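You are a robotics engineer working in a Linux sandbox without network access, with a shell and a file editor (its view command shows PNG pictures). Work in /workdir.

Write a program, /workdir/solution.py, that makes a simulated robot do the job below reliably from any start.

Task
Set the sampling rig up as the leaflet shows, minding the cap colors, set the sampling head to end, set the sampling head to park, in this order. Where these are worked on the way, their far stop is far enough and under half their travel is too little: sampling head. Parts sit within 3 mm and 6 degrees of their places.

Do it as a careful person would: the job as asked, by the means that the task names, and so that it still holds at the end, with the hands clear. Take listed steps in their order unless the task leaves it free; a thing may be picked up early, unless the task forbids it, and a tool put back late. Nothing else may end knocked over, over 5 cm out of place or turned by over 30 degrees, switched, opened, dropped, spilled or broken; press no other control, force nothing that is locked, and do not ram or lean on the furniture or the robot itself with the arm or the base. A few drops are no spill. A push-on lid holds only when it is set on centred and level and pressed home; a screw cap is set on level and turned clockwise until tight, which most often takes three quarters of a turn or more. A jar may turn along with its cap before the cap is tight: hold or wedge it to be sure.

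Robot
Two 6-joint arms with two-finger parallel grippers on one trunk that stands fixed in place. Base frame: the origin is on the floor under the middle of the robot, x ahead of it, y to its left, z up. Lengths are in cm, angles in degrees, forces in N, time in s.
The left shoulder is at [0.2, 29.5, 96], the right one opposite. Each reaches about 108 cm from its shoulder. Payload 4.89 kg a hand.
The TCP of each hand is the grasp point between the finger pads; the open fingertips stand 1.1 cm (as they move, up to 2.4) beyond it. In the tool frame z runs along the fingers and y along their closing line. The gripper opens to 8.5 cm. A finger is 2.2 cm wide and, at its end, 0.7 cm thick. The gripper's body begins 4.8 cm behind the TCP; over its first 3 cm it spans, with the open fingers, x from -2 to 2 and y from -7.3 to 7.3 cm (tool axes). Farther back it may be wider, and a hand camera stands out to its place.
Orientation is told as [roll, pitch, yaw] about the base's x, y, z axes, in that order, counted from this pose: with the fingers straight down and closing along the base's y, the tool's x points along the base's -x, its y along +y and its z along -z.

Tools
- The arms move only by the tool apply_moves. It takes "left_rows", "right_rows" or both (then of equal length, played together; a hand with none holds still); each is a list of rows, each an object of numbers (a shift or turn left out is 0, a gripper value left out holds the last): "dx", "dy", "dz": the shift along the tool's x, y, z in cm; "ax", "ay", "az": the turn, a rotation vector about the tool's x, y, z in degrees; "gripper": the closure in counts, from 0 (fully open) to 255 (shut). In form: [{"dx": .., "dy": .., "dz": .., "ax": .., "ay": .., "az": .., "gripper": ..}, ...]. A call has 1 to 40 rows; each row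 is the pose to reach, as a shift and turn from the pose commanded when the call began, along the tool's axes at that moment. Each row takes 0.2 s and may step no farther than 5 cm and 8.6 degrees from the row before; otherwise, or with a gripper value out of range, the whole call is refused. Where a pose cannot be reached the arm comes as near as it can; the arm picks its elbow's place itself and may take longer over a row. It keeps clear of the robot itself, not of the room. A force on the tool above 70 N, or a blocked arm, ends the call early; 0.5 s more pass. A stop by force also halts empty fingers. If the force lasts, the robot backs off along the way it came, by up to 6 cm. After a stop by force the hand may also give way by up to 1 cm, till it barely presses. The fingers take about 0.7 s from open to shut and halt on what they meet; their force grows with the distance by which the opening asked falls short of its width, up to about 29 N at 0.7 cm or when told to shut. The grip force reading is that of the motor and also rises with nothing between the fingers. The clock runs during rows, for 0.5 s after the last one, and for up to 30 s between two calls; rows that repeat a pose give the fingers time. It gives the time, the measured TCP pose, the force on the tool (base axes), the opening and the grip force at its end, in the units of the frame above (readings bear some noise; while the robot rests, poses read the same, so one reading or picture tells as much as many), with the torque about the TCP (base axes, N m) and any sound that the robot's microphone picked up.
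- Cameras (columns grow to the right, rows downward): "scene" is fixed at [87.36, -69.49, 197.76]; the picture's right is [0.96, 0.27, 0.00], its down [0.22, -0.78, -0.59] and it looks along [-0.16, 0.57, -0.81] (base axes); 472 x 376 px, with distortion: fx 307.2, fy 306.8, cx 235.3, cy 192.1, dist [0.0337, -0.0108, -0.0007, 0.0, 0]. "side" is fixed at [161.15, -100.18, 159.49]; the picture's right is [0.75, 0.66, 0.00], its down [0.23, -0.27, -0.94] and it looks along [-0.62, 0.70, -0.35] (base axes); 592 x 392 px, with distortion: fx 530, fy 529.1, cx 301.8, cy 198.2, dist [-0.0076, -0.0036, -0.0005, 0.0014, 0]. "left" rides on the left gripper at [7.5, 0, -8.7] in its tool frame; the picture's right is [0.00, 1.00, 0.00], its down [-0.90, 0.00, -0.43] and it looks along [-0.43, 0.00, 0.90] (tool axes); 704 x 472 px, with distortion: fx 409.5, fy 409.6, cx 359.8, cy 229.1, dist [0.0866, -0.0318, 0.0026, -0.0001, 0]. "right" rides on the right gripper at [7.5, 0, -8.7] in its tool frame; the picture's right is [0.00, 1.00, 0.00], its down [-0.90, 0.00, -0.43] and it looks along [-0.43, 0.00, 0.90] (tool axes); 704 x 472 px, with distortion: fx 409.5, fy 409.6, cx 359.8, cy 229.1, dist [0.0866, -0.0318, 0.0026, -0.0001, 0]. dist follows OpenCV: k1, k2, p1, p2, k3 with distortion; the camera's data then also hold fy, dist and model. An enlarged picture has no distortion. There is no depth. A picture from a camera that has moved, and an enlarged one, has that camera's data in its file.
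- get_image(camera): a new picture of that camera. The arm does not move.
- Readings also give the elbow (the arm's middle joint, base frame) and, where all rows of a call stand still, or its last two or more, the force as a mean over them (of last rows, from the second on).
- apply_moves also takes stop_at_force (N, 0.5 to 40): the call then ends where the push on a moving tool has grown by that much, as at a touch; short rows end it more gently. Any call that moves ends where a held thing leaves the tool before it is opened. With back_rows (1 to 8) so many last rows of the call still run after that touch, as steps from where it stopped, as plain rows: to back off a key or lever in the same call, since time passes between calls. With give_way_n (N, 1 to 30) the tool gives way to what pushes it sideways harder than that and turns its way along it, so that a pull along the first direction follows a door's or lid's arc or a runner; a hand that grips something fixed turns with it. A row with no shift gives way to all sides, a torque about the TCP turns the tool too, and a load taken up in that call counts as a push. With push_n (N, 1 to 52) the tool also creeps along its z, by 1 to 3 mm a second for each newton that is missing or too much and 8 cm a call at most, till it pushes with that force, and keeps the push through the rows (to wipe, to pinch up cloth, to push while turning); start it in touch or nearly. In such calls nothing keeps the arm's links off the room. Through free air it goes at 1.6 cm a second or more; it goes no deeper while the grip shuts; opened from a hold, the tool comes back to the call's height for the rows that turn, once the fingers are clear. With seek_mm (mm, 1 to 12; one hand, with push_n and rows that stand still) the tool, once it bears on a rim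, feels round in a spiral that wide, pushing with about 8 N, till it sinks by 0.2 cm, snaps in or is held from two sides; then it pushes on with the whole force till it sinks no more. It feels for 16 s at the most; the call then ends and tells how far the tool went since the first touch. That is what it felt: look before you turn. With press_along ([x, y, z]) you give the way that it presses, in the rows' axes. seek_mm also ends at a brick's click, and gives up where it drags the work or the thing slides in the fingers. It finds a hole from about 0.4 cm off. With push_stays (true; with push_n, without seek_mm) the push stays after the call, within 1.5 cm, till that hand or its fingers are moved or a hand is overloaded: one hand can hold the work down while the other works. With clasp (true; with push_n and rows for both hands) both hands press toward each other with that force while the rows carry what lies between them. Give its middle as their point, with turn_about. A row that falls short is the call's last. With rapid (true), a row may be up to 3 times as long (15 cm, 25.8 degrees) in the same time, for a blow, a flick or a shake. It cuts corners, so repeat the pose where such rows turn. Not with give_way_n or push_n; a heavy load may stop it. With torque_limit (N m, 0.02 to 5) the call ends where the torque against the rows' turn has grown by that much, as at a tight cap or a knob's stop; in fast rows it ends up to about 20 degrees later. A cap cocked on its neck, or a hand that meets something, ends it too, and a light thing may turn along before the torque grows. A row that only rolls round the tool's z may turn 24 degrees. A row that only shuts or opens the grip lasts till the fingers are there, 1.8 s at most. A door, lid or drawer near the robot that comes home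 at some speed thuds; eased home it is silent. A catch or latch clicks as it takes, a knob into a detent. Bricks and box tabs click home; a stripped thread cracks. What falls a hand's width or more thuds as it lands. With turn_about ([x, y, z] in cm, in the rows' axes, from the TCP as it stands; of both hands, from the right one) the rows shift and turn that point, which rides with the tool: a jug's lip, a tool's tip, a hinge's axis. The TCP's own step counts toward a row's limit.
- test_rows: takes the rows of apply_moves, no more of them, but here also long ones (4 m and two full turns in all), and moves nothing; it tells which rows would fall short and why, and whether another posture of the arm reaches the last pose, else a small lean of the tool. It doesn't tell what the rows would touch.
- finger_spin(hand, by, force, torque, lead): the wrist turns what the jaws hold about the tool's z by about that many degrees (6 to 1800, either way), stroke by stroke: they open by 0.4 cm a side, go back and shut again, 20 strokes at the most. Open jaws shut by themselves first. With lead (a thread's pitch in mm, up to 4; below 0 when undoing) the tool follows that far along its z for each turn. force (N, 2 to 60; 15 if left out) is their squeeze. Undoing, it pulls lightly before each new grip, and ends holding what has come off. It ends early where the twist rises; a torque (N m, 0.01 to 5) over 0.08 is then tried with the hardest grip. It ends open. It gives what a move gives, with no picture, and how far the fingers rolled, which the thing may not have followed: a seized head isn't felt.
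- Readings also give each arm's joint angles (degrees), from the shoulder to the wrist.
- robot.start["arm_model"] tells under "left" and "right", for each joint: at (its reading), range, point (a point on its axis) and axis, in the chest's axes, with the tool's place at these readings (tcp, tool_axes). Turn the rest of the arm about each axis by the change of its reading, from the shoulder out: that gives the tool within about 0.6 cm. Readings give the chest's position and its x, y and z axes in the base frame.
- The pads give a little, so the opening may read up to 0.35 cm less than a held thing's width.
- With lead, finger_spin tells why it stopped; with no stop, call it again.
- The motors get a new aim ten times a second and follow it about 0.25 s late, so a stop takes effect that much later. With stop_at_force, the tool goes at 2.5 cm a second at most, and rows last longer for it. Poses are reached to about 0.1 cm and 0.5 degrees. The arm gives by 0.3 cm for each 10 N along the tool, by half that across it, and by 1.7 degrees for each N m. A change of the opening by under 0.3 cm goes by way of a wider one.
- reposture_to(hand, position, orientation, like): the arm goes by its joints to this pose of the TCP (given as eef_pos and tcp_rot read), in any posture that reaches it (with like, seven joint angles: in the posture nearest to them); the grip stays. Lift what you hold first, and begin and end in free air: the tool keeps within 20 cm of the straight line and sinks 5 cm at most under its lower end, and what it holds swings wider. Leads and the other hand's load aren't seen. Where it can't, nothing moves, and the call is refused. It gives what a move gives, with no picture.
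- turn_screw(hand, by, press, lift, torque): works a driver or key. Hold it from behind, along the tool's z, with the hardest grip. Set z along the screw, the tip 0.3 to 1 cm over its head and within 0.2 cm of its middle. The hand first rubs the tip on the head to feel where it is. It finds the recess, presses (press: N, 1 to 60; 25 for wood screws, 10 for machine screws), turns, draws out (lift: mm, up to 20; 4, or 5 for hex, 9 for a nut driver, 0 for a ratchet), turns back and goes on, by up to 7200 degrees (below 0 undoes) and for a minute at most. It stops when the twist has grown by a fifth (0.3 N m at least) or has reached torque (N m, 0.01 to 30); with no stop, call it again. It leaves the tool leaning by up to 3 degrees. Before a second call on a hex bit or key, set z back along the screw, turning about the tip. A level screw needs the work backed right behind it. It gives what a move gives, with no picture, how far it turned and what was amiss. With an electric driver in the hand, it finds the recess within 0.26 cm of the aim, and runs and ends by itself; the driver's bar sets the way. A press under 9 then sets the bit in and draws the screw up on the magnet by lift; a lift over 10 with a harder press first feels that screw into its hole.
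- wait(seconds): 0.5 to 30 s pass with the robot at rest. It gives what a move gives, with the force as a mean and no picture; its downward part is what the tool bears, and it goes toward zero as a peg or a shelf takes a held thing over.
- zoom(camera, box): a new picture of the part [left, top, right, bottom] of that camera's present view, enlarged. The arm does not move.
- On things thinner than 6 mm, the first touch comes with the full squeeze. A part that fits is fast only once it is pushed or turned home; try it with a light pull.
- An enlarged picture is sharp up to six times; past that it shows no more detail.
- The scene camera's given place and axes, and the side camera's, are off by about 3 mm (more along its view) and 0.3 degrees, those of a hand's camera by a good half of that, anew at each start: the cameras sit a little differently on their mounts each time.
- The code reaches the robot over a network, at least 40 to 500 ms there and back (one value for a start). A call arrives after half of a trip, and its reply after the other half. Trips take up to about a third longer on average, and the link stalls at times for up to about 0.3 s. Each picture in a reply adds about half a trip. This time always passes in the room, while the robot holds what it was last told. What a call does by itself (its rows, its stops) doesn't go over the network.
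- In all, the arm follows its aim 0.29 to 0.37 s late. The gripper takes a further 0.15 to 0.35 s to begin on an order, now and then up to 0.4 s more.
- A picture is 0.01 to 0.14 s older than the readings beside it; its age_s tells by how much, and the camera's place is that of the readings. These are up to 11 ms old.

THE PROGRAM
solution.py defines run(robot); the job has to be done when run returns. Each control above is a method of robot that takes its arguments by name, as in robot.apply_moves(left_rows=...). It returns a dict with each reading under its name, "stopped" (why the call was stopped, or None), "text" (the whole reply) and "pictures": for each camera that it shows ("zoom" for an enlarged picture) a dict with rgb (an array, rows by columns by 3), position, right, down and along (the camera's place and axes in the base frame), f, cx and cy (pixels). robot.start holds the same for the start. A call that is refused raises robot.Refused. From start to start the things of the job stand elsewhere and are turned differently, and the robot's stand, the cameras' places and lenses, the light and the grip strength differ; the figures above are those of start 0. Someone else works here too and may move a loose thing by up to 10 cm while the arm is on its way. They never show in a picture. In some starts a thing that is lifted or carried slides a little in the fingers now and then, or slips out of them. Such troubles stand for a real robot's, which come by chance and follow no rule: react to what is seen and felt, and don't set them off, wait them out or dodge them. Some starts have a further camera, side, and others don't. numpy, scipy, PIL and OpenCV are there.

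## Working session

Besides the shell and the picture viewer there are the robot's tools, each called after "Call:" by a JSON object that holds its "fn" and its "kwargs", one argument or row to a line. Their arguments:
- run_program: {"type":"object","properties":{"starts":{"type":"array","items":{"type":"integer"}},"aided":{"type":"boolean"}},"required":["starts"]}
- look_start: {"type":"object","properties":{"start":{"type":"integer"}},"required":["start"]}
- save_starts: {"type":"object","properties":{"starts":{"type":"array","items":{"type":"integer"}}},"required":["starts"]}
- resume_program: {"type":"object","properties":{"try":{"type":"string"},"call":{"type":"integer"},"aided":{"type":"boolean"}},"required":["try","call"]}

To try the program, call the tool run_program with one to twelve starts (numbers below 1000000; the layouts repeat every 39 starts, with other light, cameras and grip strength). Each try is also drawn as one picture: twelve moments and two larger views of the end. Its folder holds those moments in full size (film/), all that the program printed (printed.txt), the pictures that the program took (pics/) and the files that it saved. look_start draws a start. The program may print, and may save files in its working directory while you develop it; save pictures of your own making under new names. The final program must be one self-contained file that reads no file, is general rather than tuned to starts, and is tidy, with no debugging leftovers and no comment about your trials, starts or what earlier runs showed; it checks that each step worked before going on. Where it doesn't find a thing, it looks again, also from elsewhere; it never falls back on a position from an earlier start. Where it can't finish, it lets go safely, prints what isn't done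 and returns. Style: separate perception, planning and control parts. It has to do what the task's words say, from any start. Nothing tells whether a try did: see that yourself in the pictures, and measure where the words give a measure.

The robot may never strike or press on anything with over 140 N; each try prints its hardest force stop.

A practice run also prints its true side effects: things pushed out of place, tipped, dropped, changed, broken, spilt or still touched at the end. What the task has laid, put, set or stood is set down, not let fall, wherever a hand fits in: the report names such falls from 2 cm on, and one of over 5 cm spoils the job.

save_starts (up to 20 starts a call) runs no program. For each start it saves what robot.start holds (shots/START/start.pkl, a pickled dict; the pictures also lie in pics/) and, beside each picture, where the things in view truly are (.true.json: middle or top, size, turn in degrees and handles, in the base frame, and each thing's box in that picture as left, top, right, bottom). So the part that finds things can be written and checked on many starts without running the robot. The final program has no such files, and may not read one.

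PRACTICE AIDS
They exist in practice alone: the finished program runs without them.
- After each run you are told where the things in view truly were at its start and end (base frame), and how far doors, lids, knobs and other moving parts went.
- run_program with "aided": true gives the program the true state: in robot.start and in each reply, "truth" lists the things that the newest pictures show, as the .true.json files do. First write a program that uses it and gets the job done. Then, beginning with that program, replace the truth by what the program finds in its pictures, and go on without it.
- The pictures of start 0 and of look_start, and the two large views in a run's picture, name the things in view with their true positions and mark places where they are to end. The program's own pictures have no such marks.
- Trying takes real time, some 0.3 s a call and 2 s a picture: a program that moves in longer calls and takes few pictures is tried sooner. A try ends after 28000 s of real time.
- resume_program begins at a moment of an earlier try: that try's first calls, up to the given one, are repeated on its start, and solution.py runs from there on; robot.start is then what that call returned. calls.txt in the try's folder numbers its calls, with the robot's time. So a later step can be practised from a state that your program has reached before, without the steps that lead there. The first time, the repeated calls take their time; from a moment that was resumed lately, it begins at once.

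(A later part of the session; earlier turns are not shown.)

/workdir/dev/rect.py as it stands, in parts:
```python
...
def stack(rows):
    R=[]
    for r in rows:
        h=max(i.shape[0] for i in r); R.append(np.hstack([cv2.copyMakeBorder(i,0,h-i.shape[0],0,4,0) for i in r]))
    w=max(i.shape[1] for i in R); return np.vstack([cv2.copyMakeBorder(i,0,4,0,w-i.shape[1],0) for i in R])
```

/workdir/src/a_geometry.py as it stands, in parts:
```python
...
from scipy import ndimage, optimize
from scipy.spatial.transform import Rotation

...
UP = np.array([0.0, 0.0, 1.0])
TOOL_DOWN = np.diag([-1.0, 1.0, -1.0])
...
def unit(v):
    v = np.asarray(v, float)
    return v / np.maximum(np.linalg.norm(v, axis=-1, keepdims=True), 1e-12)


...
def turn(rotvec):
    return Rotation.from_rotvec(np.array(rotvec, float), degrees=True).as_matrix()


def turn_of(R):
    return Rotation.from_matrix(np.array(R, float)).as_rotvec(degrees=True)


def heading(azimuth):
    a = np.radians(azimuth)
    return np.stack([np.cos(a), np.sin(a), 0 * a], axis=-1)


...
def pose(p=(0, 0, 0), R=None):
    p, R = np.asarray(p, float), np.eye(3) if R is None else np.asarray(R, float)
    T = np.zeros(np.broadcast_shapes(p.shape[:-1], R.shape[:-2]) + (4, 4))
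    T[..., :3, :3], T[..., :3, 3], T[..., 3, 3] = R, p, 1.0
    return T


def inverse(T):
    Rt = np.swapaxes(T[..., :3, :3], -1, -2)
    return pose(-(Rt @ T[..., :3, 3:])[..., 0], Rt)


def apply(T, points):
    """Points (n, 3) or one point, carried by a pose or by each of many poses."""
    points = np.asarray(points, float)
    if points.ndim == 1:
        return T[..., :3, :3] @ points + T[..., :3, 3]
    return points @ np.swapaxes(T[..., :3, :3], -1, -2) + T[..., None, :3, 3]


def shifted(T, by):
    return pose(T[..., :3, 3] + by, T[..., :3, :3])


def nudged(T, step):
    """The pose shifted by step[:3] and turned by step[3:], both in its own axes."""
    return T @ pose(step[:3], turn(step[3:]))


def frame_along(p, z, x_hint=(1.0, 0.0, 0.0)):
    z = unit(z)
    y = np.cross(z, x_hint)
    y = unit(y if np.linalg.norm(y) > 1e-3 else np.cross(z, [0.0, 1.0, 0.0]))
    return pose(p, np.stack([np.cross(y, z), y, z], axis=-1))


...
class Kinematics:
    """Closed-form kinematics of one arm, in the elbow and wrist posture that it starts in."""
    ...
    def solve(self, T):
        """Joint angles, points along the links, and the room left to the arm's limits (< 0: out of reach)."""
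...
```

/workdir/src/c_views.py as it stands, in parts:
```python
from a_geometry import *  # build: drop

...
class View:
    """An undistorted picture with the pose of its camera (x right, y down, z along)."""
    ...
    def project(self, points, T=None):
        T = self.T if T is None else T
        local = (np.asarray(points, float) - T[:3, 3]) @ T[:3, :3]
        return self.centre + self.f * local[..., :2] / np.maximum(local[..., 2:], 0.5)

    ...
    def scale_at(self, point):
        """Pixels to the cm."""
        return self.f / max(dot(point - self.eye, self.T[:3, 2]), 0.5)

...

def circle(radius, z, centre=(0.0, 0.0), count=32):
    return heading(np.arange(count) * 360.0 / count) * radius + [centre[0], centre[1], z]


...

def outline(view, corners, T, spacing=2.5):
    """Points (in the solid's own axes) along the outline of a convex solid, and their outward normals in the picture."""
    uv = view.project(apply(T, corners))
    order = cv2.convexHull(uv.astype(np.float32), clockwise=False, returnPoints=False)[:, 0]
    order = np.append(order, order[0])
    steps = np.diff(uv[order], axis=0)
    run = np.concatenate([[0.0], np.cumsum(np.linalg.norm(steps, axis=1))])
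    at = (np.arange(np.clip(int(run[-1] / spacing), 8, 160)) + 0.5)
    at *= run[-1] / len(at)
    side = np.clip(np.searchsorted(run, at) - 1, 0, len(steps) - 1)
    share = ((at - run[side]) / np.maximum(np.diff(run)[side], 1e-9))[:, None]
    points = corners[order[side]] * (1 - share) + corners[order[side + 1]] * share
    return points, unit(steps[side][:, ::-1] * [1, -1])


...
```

View /workdir/v/a.png

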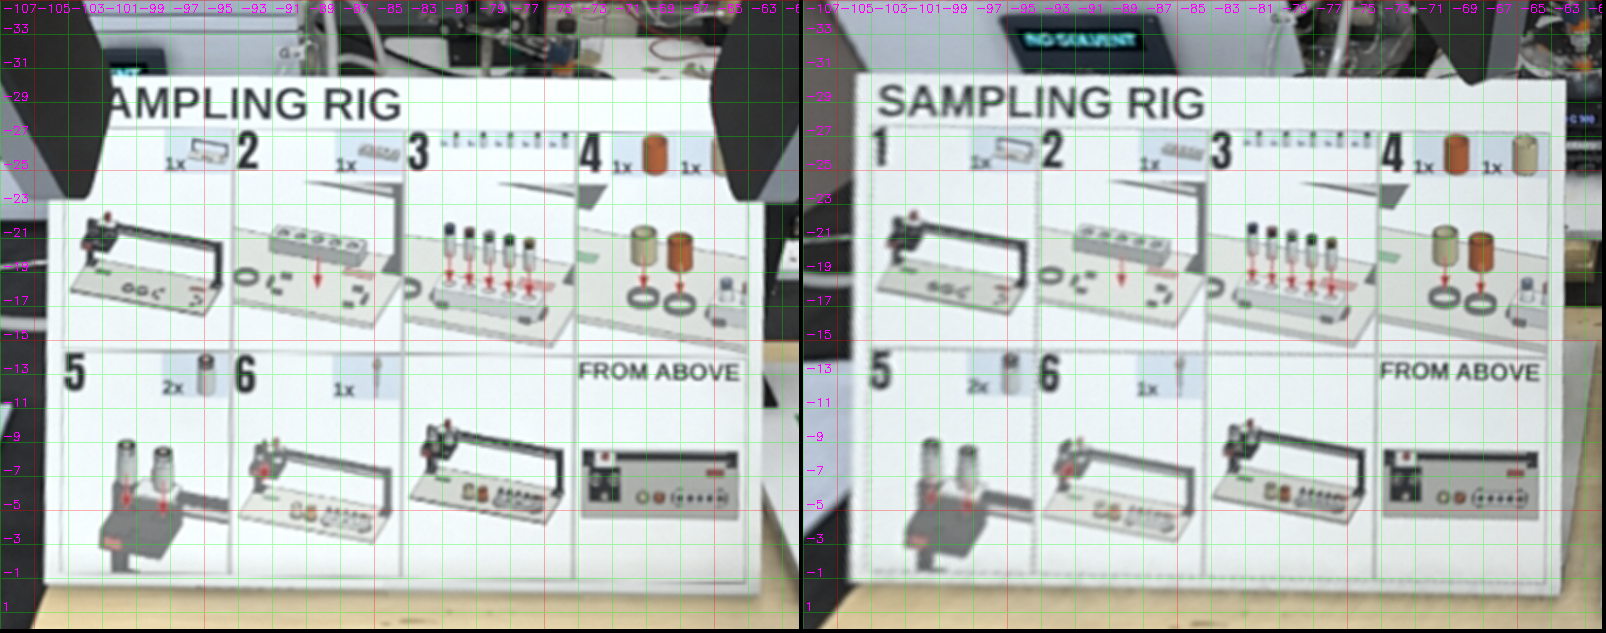

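```bash
cd /workdir; python3 - <<'E'
p='src/a_geometry.py'; s=open(p).read()
s+='''
    def forward(self, q):
        pan, lift, bend, pitch, swing, roll = np.moveaxis(self.zero + self.signs * (np.asarray(q) - self.at), -1, 0)
        out, across = heading(pan), heading(pan + 90)

        def slope(angle):
            return np.sin(np.radians(angle))[..., None] * out + np.cos(np.radians(angle))[..., None] * UP

        def swung(v, axis, angle):
            return np.cos(np.radians(angle))[..., None] * v + np.sin(np.radians(angle))[..., None] * np.cross(axis, v)

        stub = slope(lift + bend + pitch)
        z = swung(across, stub, swing)
        x = swung(stub, z, roll)
        p = (self.base + self.offset * across + self.upper * slope(lift) + self.fore * slope(lift + bend)
             + self.stub * stub + self.hand * z)
        return pose(p, np.stack([x, np.cross(z, x), z], axis=-1))
'''
open(p,'w').write(s)
E
cat > src/b_shapes.py <<'E'
from a_geometry import *  # build: drop

# =====================================================================================
# Shapes of the hand, the rig and the parts
# =====================================================================================


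@dataclass
class Solid:
    """A box or an upright cylinder, with its half sizes, about the origin of pose T."""
    name: str
    T: np.ndarray
    half: np.ndarray
    round: bool = False

    def carried(self, T, name=None):
        return Solid(name or self.name, T @ self.T, self.half, self.round)

    def distance(self, points):
        q = np.abs((points - self.T[:3, 3]) @ self.T[:3, :3])
        if self.round:
            q = np.stack([np.hypot(q[..., 0], q[..., 1]) - self.half[0], q[..., 2] - self.half[2]], axis=-1)
        else:
            q = q - self.half
        return np.linalg.norm(np.maximum(q, 0), axis=-1) + np.minimum(q.max(axis=-1), 0)

    def corners(self):
        """Points whose convex hull is the solid."""
        if self.round:
            return apply(self.T, np.vstack([circle(self.half[0], z) for z in (-self.half[2], self.half[2])]))
        return apply(self.T, np.array(list(itertools.product(*zip(-self.half, self.half)))))


def circle(radius, z, centre=(0.0, 0.0), count=32):
    return heading(np.arange(count) * 360.0 / count) * radius + [centre[0], centre[1], z]


def box(name, x, y, z):
    spans = np.array([x, y, z], float)
    return Solid(name, pose(spans.mean(axis=1)), np.ptp(spans, axis=1) / 2)


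def cylinder(name, radius, z, centre=(0.0, 0.0)):
    return Solid(name, pose([*centre, np.mean(z)]), np.array([radius, radius, np.ptp(z) / 2]), True)


# --- The hand, in tool axes ---

FULL_GAP = 8.5
CAMERA_MOUNT = pose([7.5, 0.0, -8.73], turn([0, -25.45, 0]) @ turn([0, 0, 90]))


def fingertip(gap):
    """How far the fingertips stand beyond the TCP at this opening."""
    return np.sqrt(5.75**2 - (gap / 2 - 0.57) ** 2) - 3.3


def beads(start, end, radius, spacing):
    count = int(np.ceil(np.linalg.norm(np.subtract(end, start)) / spacing)) + 1
    return np.column_stack([np.linspace(start, end, count), np.full(count, radius)])


def lattice(x, y, z, radius=0.0):
    return np.array([(*p, radius) for p in itertools.product(x, y, z)])


def finger_balls(gap):
    """Both fingers with their links, as rows of x, y, z, radius."""
    h, tip = gap / 2, fingertip(gap)
    crank = np.radians(46 * (1 - gap / FULL_GAP))
    knuckle = (3.06 + 3.15 * np.cos(crank) + 0.61 * np.sin(crank), -8.35 + 3.15 * np.sin(crank) - 0.61 * np.cos(crank))
    one = np.vstack(
        [lattice(np.linspace(-1.1, 1.1, 5), [h, h + 0.72], tip - np.array([0, 0.6, 1.2, 2.0, 2.9, 3.75])),
         lattice([-0.8, 0, 0.8], [h + 1.4], tip - np.array([0.6, 1.3, 2.1, 2.9, 3.6])),
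         lattice([-0.8, 0, 0.8], [h + 0.9, h + 1.8], [tip - 4.4], 0.65)]
        + [beads((x, h + 2.75, tip - 5.0), (x, *knuckle), 0.68, 0.9) for x in (-0.5, 0.5)]
        + [beads((x, h + 0.9, tip - 5.2), (x, 1.3, -7.7), 0.65, 1.0) for x in (-1.35, 1.35)])
    return np.vstack([one, one * [1, -1, 1, 1]])


HAND_BODY = np.vstack([
    beads((0, -0.8, -6.7), (0, 0.8, -6.7), 2.0, 0.8), beads((0, -2.6, -8.5), (0, 2.6, -8.5), 2.0, 1.3),
    np.column_stack([circle(3.0, -10.7, count=12), np.full(12, 0.9)]), beads((0, 0, -12.3), (0, 0, -19), 4.0, 2.3),
    lattice([-4.9, -3.7], [-1.0, 1.0], [-8.9, -10.3, -11.7], 0.9),
    beads((3.7, 0, -12.5), (7, 0, -11), 0.8, 1.2), lattice([8.15], [-0.5, 0.5], [-10.1], 2.2)])
LINK_RADII = (7.0, 6.5, 5.8, 5.5, 5.5, 4.5)


def hand_balls(gap):
    return np.vstack([finger_balls(gap), HAND_BODY])


def link_balls(chain):
    """Balls along the arm's links, for the chains of Kinematics.solve."""
    out = []
    for k, (radius, count) in enumerate(zip(LINK_RADII, (8, 3, 9, 4, 4, 3))):
        share = np.linspace(0.15 if k == 0 else 0, 1.3 if k in (3, 4) else 1, count)[:, None]
        centres = chain[..., k, None, :] * (1 - share) + chain[..., k + 1, None, :] * share
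        out.append(np.concatenate([centres, np.full(centres.shape[:-1] + (1,), radius)], axis=-1))
    return np.concatenate(out, axis=-2)


ROBOT_SOLIDS = [cylinder("robot", 4, (70, 150), (-3, 0)), box("robot", (-12, 8), (-14, 14), (148, 170)),
                box("robot", (-12, 17), (-54, 54), (60, 81))]

# --- The stage: origin in the middle of the plate's top, x toward the gantry, y toward PARK ---

PLATE_HEIGHT = 1.3
BLOCK_SEAT = (-4.0, -11.8)
CUP_SEATS = {"wash": (-4.0, 5.0), "waste": (-4.0, 0.2)}
LABELS = {"park": (3.5, 16.2), "end": (3.5, -16.2)}
RING_RADIUS, RING_HEIGHT, STOP_HEIGHT = 2.05, 0.95, 0.88
RINGS = [cylinder("ring", RING_RADIUS, (0, RING_HEIGHT), seat) for seat in CUP_SEATS.values()]
STOPS = [solid.carried(pose([*BLOCK_SEAT, 0], turn([0, 0, half_turn])))
         for half_turn in (0, 180)
         for solid in (box("stop", (2.07, 2.75), (5.2, 6.8), (0, STOP_HEIGHT)),
                       box("stop", (2.07, 2.75), (-6.8, -5.2), (0, STOP_HEIGHT)),
                       box("stop", (-1.2, 1.2), (7.57, 8.25), (0, STOP_HEIGHT)))]
PLATE = box("plate", (-10, 10), (-23, 23), (-PLATE_HEIGHT, 0))
GANTRY = [box("gantry", (6.6, 9.1), (-22.5, 22.5), (13.6, 16.2))] + [
    solid for s in (-1, 1) for solid in (box("gantry", (7, 9.1), (20.4 * s, 22.6 * s), (0, 16.2)),
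                                         box("gantry", (5.2, 10), (19.8 * s, 23 * s), (0, 0.7)))]

# --- The head: origin in the middle of its top, axes as the stage's ---

HEAD_PARK, HEAD_TRAVEL, HEAD_HEIGHT = 16.2, 32.4, 16.1
HEAD_BODY = box("head", (-5.45, 5.0), (-4.7, 4.7), (-3.0, 0))
KNOB = cylinder("knob", 1.0, (1.4, 3.7), (8.0, 0))
HEAD_SOLIDS = [HEAD_BODY, box("head", (5.0, 10.5), (-2.9, 2.9), (-2.6, 0.6)), KNOB]
POCKETS = ((1.25, 2.8), (1.25, -2.8))
POCKET_DEPTH = 2.5
SYRINGE_HOLE = (-4.0, 0.0)

# --- The parts board: origin under its middle on the bench, y toward the stage ---

BOARD = box("board", (-10, 10), (-11.5, 11.5), (0, 0.6))
SLEEVE = cylinder("sleeve", 1.1, (0.6, 10.6), (6.6, -8.8))
BOARD_RACKS = [box("rack", (-3.05, 0), (-6.6, 10.8), (0.6, 1.9)), box("rack", (4.45, 8.7), (1.25, 10.7), (0.6, 2.0)),
               cylinder("rack", 1.95, (0.6, 1.2), (6.6, -2.4)), cylinder("rack", 1.95, (0.6, 1.2), (-6.6, -8.9))]
BENCH = [box("bench", (-15, 90), (-40, 125), (-30, 0)), box("apparatus", (22, 90), (5, 125), (0, 14)),
         box("apparatus", (27, 90), (55, 125), (0, 120))]

# --- The leaflet: origin in the middle of its foot, x up the page, y to its left, z out of it ---

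LEAFLET_BY_BOARD = pose([-6.8, 83.2, 0], turn([0, -60, 0]))
LEAFLET_SOLIDS = [box("leaflet", (0, 30.6), (-21.2, 21.2), (-0.6, 0)),
                  box("leaflet", (0, 26), (-21.2, 21.2), (-12, 0))]


# --- The parts: origin in the middle of the foot, z up ---


@dataclass
class Kind:
    """sections: the convex pieces of the part, each named by the class that it has in the label maps."""
    name: str
    height: float
    width: float
    sections: list


CAP_COLOURS = ("red", "yellow", "green", "blue", "white")
WELL_PITCH, WELL_DEPTH = 2.9, 2.0
WELLS = [(0.0, WELL_PITCH * k) for k in (2, 1, 0, -1, -2)]
KINDS = {kind.name: kind for kind in (
    [Kind(f"{colour} vial", 4.7, 1.5, [cylinder("vial body", 0.72, (0, 3.6)), cylinder(f"{colour} cap", 0.73, (3.6, 4.7))])
     for colour in CAP_COLOURS]
    + [Kind(f"{colour} cup", 4.2, 3.2, [cylinder(f"{colour} cup", 1.6, (0, 4.2))]) for colour in ("cream", "orange")]
    + [Kind("rinse vial", 6.2, 2.8, [cylinder("rinse body", 1.38, (0, 4.9)), cylinder("black cap", 1.38, (4.9, 6.2))]),
       Kind("block", 2.6, 4.0, [box("block", (-2, 2), (-7.5, 7.5), (0, 2.6))]),
       Kind("syringe", 12.7, 2.2, [cylinder("needle", 0.1, (0, 3.7)), cylinder("barrel", 0.5, (3.7, 9.8)),
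                                   cylinder("hub", 1.1, (9.8, 11.4)), cylinder("plunger", 0.6, (12.4, 12.7))])])}
HUB_HEIGHT = 9.8
E
python3 - <<'E'
p='/workdir/src/c_views.py'; s=open(p).read()
a=s.index('def circle('); b=s.index('def outline(')
s=s[:a]+s[b:]
s=s.replace('from a_geometry import *','from b_shapes import *')
open(p,'w').write(s)
E
cat > src/f_routes.py <<'E'
from c_views import *  # build: drop

# =====================================================================================
# Planning: free space, routes and viewpoints
# =====================================================================================


def carry_balls(T, balls):
    centres = apply(T, balls[:, :3])
    return np.concatenate([centres, np.broadcast_to(balls[:, 3:], centres.shape[:-1] + (1,))], axis=-1)


def clearance(balls, solids, far=6.0):
    """For each set of balls (..., n, 4): its least distance from the solids, or far if that is more."""
    shape, balls = balls.shape[:-2], balls.reshape(-1, *balls.shape[-2:])
    least = np.full(len(balls), far)
    if not len(balls):
        return least.reshape(shape)
    for start in range(0, balls.shape[1], 24):
        centres, radii = balls[:, start:start + 24, :3], balls[:, start:start + 24, 3]
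        middle = centres.mean(axis=1)
        extent = (np.linalg.norm(centres - middle[:, None], axis=-1) + radii).max(axis=1)
        for solid in solids:
            near = np.flatnonzero(solid.distance(middle) - extent < least)
            if len(near):
                least[near] = np.minimum(least[near], (solid.distance(centres[near]) - radii[near]).min(axis=1))
    return least.reshape(shape)


def line(a, b, step=1.5, turn_step=5.0):
    """Poses along the straight way from a to b, both included."""
    twist = turn_of(b[:3, :3] @ a[:3, :3].T)
    count = int(np.ceil(max(np.linalg.norm(b[:3, 3] - a[:3, 3]) / step, np.linalg.norm(twist) / turn_step, 1)))
    share = np.linspace(0, 1, count + 1)[:, None]
    return pose(a[:3, 3] * (1 - share) + b[:3, 3] * share, turn(share * twist) @ a[:3, :3])


@dataclass
class Space:
    """What one arm has to keep clear of: solids, and the other arm as balls. load: balls of what it holds."""
    kinematics: Kinematics
    solids: list
    other_arm: np.ndarray
    gap: float = FULL_GAP
    load: np.ndarray = field(default_factory=lambda: np.zeros((0, 4)))

    def arm_room(self, T):
        """Room that the arm's links have at tool poses T (< 0: out of reach or too near something)."""
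        _, chain, room = self.kinematics.solve(T)
        ok = room > 0
        links = link_balls(chain[ok])
        moving = np.concatenate([links, carry_balls(T[ok], HAND_BODY[-12::3])], axis=-2)
        apart = np.full(len(links), 6.0)
        for ball in self.other_arm:
            gaps = np.linalg.norm(moving[..., :3] - ball[:3], axis=-1) - moving[..., 3] - ball[3]
            apart = np.minimum(apart, gaps.min(axis=-1, initial=6.0))
        room[ok] = np.minimum(room[ok], np.minimum(clearance(links, self.solids) - 0.7, apart - 3.0))
        return room

    def hand_room(self, T, far=6.0):
        return clearance(carry_balls(T, np.vstack([hand_balls(self.gap), self.load])), self.solids, far)

    def allows(self, path, margin):
        """Whether a path keeps the margin, which may taper to the room there is at its two ends."""
        q = self.kinematics.solve(path)[0]
        arm = self.arm_room(path)
        if np.abs(np.diff(q, axis=0)).max(initial=0) > 30 or arm.min() < min(0.0, arm[0] - 0.2):
            return False
        hand = self.hand_room(path, margin)
        run = np.concatenate([[0], np.cumsum(np.linalg.norm(np.diff(path[:, :3, 3], axis=0), axis=1))])
        taper = np.minimum(hand[0] + 0.2 * np.maximum(run - 5, 0), hand[-1] + 0.2 * np.maximum(run[-1] - run - 5, 0))
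        return bool(np.all(hand >= np.minimum(margin, taper - 0.1) - 1e-6))

    def swing(self, a, b):
        """Poses from a to b with all joints moving evenly."""
        qa, qb = self.kinematics.solve(np.stack([a, b]))[0]
        path = self.kinematics.forward(np.linspace(qa, qb, int(np.abs(qb - qa)[:3].sum() / 1.5 + np.abs(qb - qa).max() / 4) + 2))
        path[0], path[-1] = a, b
        return path

    def ways_out(self, T, height):
        """Poses at least this high to which the tool can rise from T, straight up or drawing back toward the shoulder."""
        rise = max(height - T[2, 3], 0.0)
        inward = unit((self.kinematics.base - T[:3, 3]) * [1, 1, 0])
        for back in (0, 5, 10, 16):
            top = shifted(T, rise * UP + back * inward)
            if self.kinematics.solve(top)[2] > 0:
                knee = shifted(T, min(rise, 3.0) * UP)
                return np.concatenate([line(T, knee), line(knee, top)[1:]]) if back else line(T, top)
        return None

    def route(self, a, b, floor, margin=1.5):
        """A free path between two tool poses, as low as may be; None if there is none."""
        tried = set()
        for height in floor + np.array([0, 9, 12, 16, 21, 26, 31, 37, 44]):
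            key = (max(height, a[2, 3]), max(height, b[2, 3]))
            rise, fall = self.ways_out(a, height), self.ways_out(b, height)
            if key in tried or rise is None or fall is None:
                continue
            tried.add(key)
            for middle in (line(rise[-1], fall[-1]), self.swing(rise[-1], fall[-1])):
                path = np.concatenate([rise, middle[1:], fall[-2::-1]])
                if self.allows(path, margin):
                    return path
        return self.detour(a, b, floor, margin)

    def detour(self, a, b, floor, margin):
        """A free path by way of a pose drawn in toward the shoulder."""
        for height, reach in itertools.product((12, 22, 32, 40), (42, 52, 34)):
            rise, fall = self.ways_out(a, floor + height), self.ways_out(b, floor + height)
            if rise is None or fall is None:
                continue
            legs = [rise]
            for end in (rise[-1], fall[-1]):
                out = unit((end[:3, 3] - self.kinematics.base) * [1, 1, 0])
                drawn_in = pose(self.kinematics.base * [1, 1, 0] + reach * out + (floor + 36) * UP,
                                frame_along((0, 0, 0), -UP, end[:3, 0])[:3, :3])
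                legs.append(self.swing(legs[-1][-1], drawn_in)[1:])
            path = np.concatenate(legs + [self.swing(legs[-1][-1], fall[-1])[1:], fall[-2::-1]])
            if self.allows(path, margin):
                return path
        return None


def tool_poses_facing(target, distances, tilts, azimuths, rolls=(0,)):
    """Tool poses whose camera faces the target, tilted from straight down toward each azimuth."""
    distance, tilt, azimuth, roll = np.array(list(itertools.product(distances, tilts, azimuths, rolls)), float).T
    R = (turn(azimuth[:, None] * UP) @ turn(tilt[:, None] * [0, -1, 0]) @ turn([180, 0, 0]) @ turn([0, 0, -90])
         @ turn(roll[:, None] * UP))
    R = R @ turn([0, 0, 0]) if False else R
    return pose(target - distance[:, None] * R[:, :, 2], R) @ inverse(CAMERA_MOUNT)


def hidden(eyes, points, solids):
    """For each eye, the share of the points that the solids hide."""
    eyes, points = np.atleast_2d(eyes), np.atleast_2d(points)
    toward = unit(eyes[:, None] - points[None])
    steps = np.concatenate([np.arange(0.5, 8, 0.6), np.arange(8, 30, 1.2)])
    probes = points[None, :, None] + toward[:, :, None] * steps[:, None]
    return (clearance(np.concatenate([probes, np.zeros(probes.shape[:-1] + (1,))], axis=-1), solids, 0.2) < 0.1).mean(axis=1)
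E
cat > src/h_arm.py <<'E'
from f_routes import *  # build: drop

# =====================================================================================
# Control: one arm
# =====================================================================================


class Trouble(Exception):
    """A step that did not work out."""


class Arm:
    """Moves one hand along given poses and keeps track of where it is."""

    def __init__(self, robot, side):
        self.robot, self.side = robot, side
        self.kinematics = Kinematics(robot.start, side)
        self.mount_error = np.zeros(6)
        self.note(robot.start)
        self.aim = self.T

    def note(self, reply):
        side = self.side
        tilt = Rotation.from_euler("xyz", reply[f"{side}_tcp_rot"], degrees=True).as_matrix()
        self.T = pose(reply[f"{side}_eef_pos"], tilt @ TOOL_DOWN)
        self.gap = reply[f"{side}_finger_gap"]
        self.grip_force = reply[f"{side}_grasp_force"]
        self.force = np.array(reply.get(f"{side}_mean force", reply[f"{side}_wrist_force"]), float)
        self.joints = np.array(reply[f"{side}_joint angles"], float)[self.kinematics.joints]
        self.stopped = reply["stopped"]

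    def balls(self):
        return np.vstack([link_balls(self.kinematics.solve(self.T)[1]), carry_balls(self.T, HAND_BODY[-12::3]),
                          carry_balls(self.T, np.array([[0, -4, -5, 4], [0, 4, -5, 4], [0, 0, 0, 5]], float))])

    def command(self, poses, gap=None, **options):
        """One call of apply_moves through the poses. Tells whether it ran to its end."""
        local = inverse(self.aim) @ np.asarray(poses)
        rows = [dict(zip(("dx", "dy", "dz", "ax", "ay", "az"), map(float, [*T[:3, 3], *turn_of(T[:3, :3])])))
                for T in local]
        if gap is not None:
            rows[0]["gripper"] = int(np.clip(round(255 * (1 - gap / FULL_GAP)), 0, 255))
        self.note(self.robot.apply_moves(**{f"{self.side}_rows": rows}, **options))
        error = inverse(poses[-1]) @ self.T
        step = np.concatenate([error[:3, 3], turn_of(error[:3, :3])])
        astray = np.linalg.norm(step[:3]) > 0.6 or np.linalg.norm(step[3:]) > 2.0
        self.aim = self.T if self.stopped or astray else nudged(poses[-1], 0.3 * step)
        return not (self.stopped or astray)

    def follow(self, path, pace=1.0, gap=None):
        """Runs along a path, easing in and out, and lets the arm settle."""
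        path = np.concatenate([self.aim[None], path[1:]])
        turns = Rotation.from_matrix(path[:, :3, :3])
        effort = np.maximum(np.linalg.norm(np.diff(path[:, :3, 3], axis=0), axis=1) / 4.0,
                            np.degrees((turns[1:] * turns[:-1].inv()).magnitude()) / 7.5)
        run = np.concatenate([[0], np.cumsum(effort + 1e-9)]) / pace
        ramp = np.array([0.25, 0.6])
        strides = np.concatenate([ramp, np.ones(max(int(np.ceil(run[-1] - 2 * ramp.sum())), 0)), ramp[::-1]])
        at = np.minimum(np.cumsum(strides) / strides.sum() * run[-1], run[-1])
        poses = pose(np.column_stack([np.interp(at, run, path[:, k, 3]) for k in range(3)]),
                     Slerp(run, turns)(at).as_matrix())
        poses = np.concatenate([poses, poses[-1:]])
        while len(poses):
            swung = np.linalg.norm(turn_of(self.aim[:3, :3].T @ poses[:, :3, :3]), axis=1) > 160
            count = min(40, int(np.argmax(swung)) if swung.any() else len(poses))
            if not self.command(poses[:count], gap):
                raise Trouble(f"the {self.side} arm was held up on its way ({self.stopped or 'it fell short'})")
            poses, gap = poses[count:], None

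    def set_gap(self, gap):
        self.command([self.aim] * 3, gap)

    def picture(self, target=None, width=None):
        """A picture from this hand; with a target, enlarged so that it spans that width (cm) there."""
        if target is None:
            view = View(self.robot.get_image(camera=self.side)["pictures"][self.side], self.side)
        else:
            whole = View(self.robot.start["pictures"][self.side])
            whole.T = nudged(self.T @ CAMERA_MOUNT, self.mount_error)
            half = whole.size / 2 * np.clip(width * whole.scale_at(target) / whole.size[0], 1 / 6, 0.95)
            middle = np.clip(whole.project(target), half, whole.size - half)
            edges = [int(round(v)) for v in (*(middle - half), *(middle + half))]
            view = View(self.robot.zoom(camera=self.side, box=edges)["pictures"]["zoom"], self.side)
        view.T = nudged(view.reported, self.mount_error)
        view.tool, view.gap = view.reported @ inverse(CAMERA_MOUNT), self.gap
        return view
E
sed -i 's/^from scipy.spatial.transform import Rotation$/from scipy.spatial.transform import Rotation, Slerp/' src/a_geometry.py
python3 - <<'E'
import sys,pickle,time; sys.path.insert(0,'/workdir/src')
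from h_arm import *
np.set_printoptions(precision=3,suppress=True)
s=pickle.load(open('/workdir/shots/0/start.pkl','rb'))
K=Kinematics(s,'right'); q=K.at+np.random.uniform(-20,20,(5,6)); print(np.abs(K.solve(K.forward(q))[0]-q).max())
print(TOOL_DOWN@CAMERA_MOUNT[:3,:3]); print(View(s['pictures']['right']).T)
print(tool_poses_facing(np.array([70.,0,90]),[40],[25.45],[0,90]))
print(len(hand_balls(3)),HAND_BODY[-12::3])
E
```

```text
5.684341886080802e-14
[[-0.     0.903  0.43 ]
 [ 1.     0.     0.   ]
 [-0.     0.43  -0.903]]
[[  0.      0.903   0.43   25.73 ]
 [  1.     -0.     -0.    -19.89 ]
 [ -0.      0.43   -0.903 142.6  ]
 [  0.      0.      0.      1.   ]]
[[[ -1.      0.     -0.     60.311]
  [  0.      1.      0.      0.   ]
  [ -0.      0.     -1.    117.388]
  [  0.      0.      0.      1.   ]]

 [[ -0.     -1.     -0.     70.   ]
  [ -1.      0.     -0.     -9.689]
  [ -0.      0.     -1.    117.388]
  [  0.      0.      0.      1.   ]]]
257 [[ -3.7    -1.    -10.3     0.9  ]
 [ -3.7     1.    -10.3     0.9  ]
 [  4.525   0.    -12.125   0.8  ]
 [  7.      0.    -11.      0.8  ]]
```

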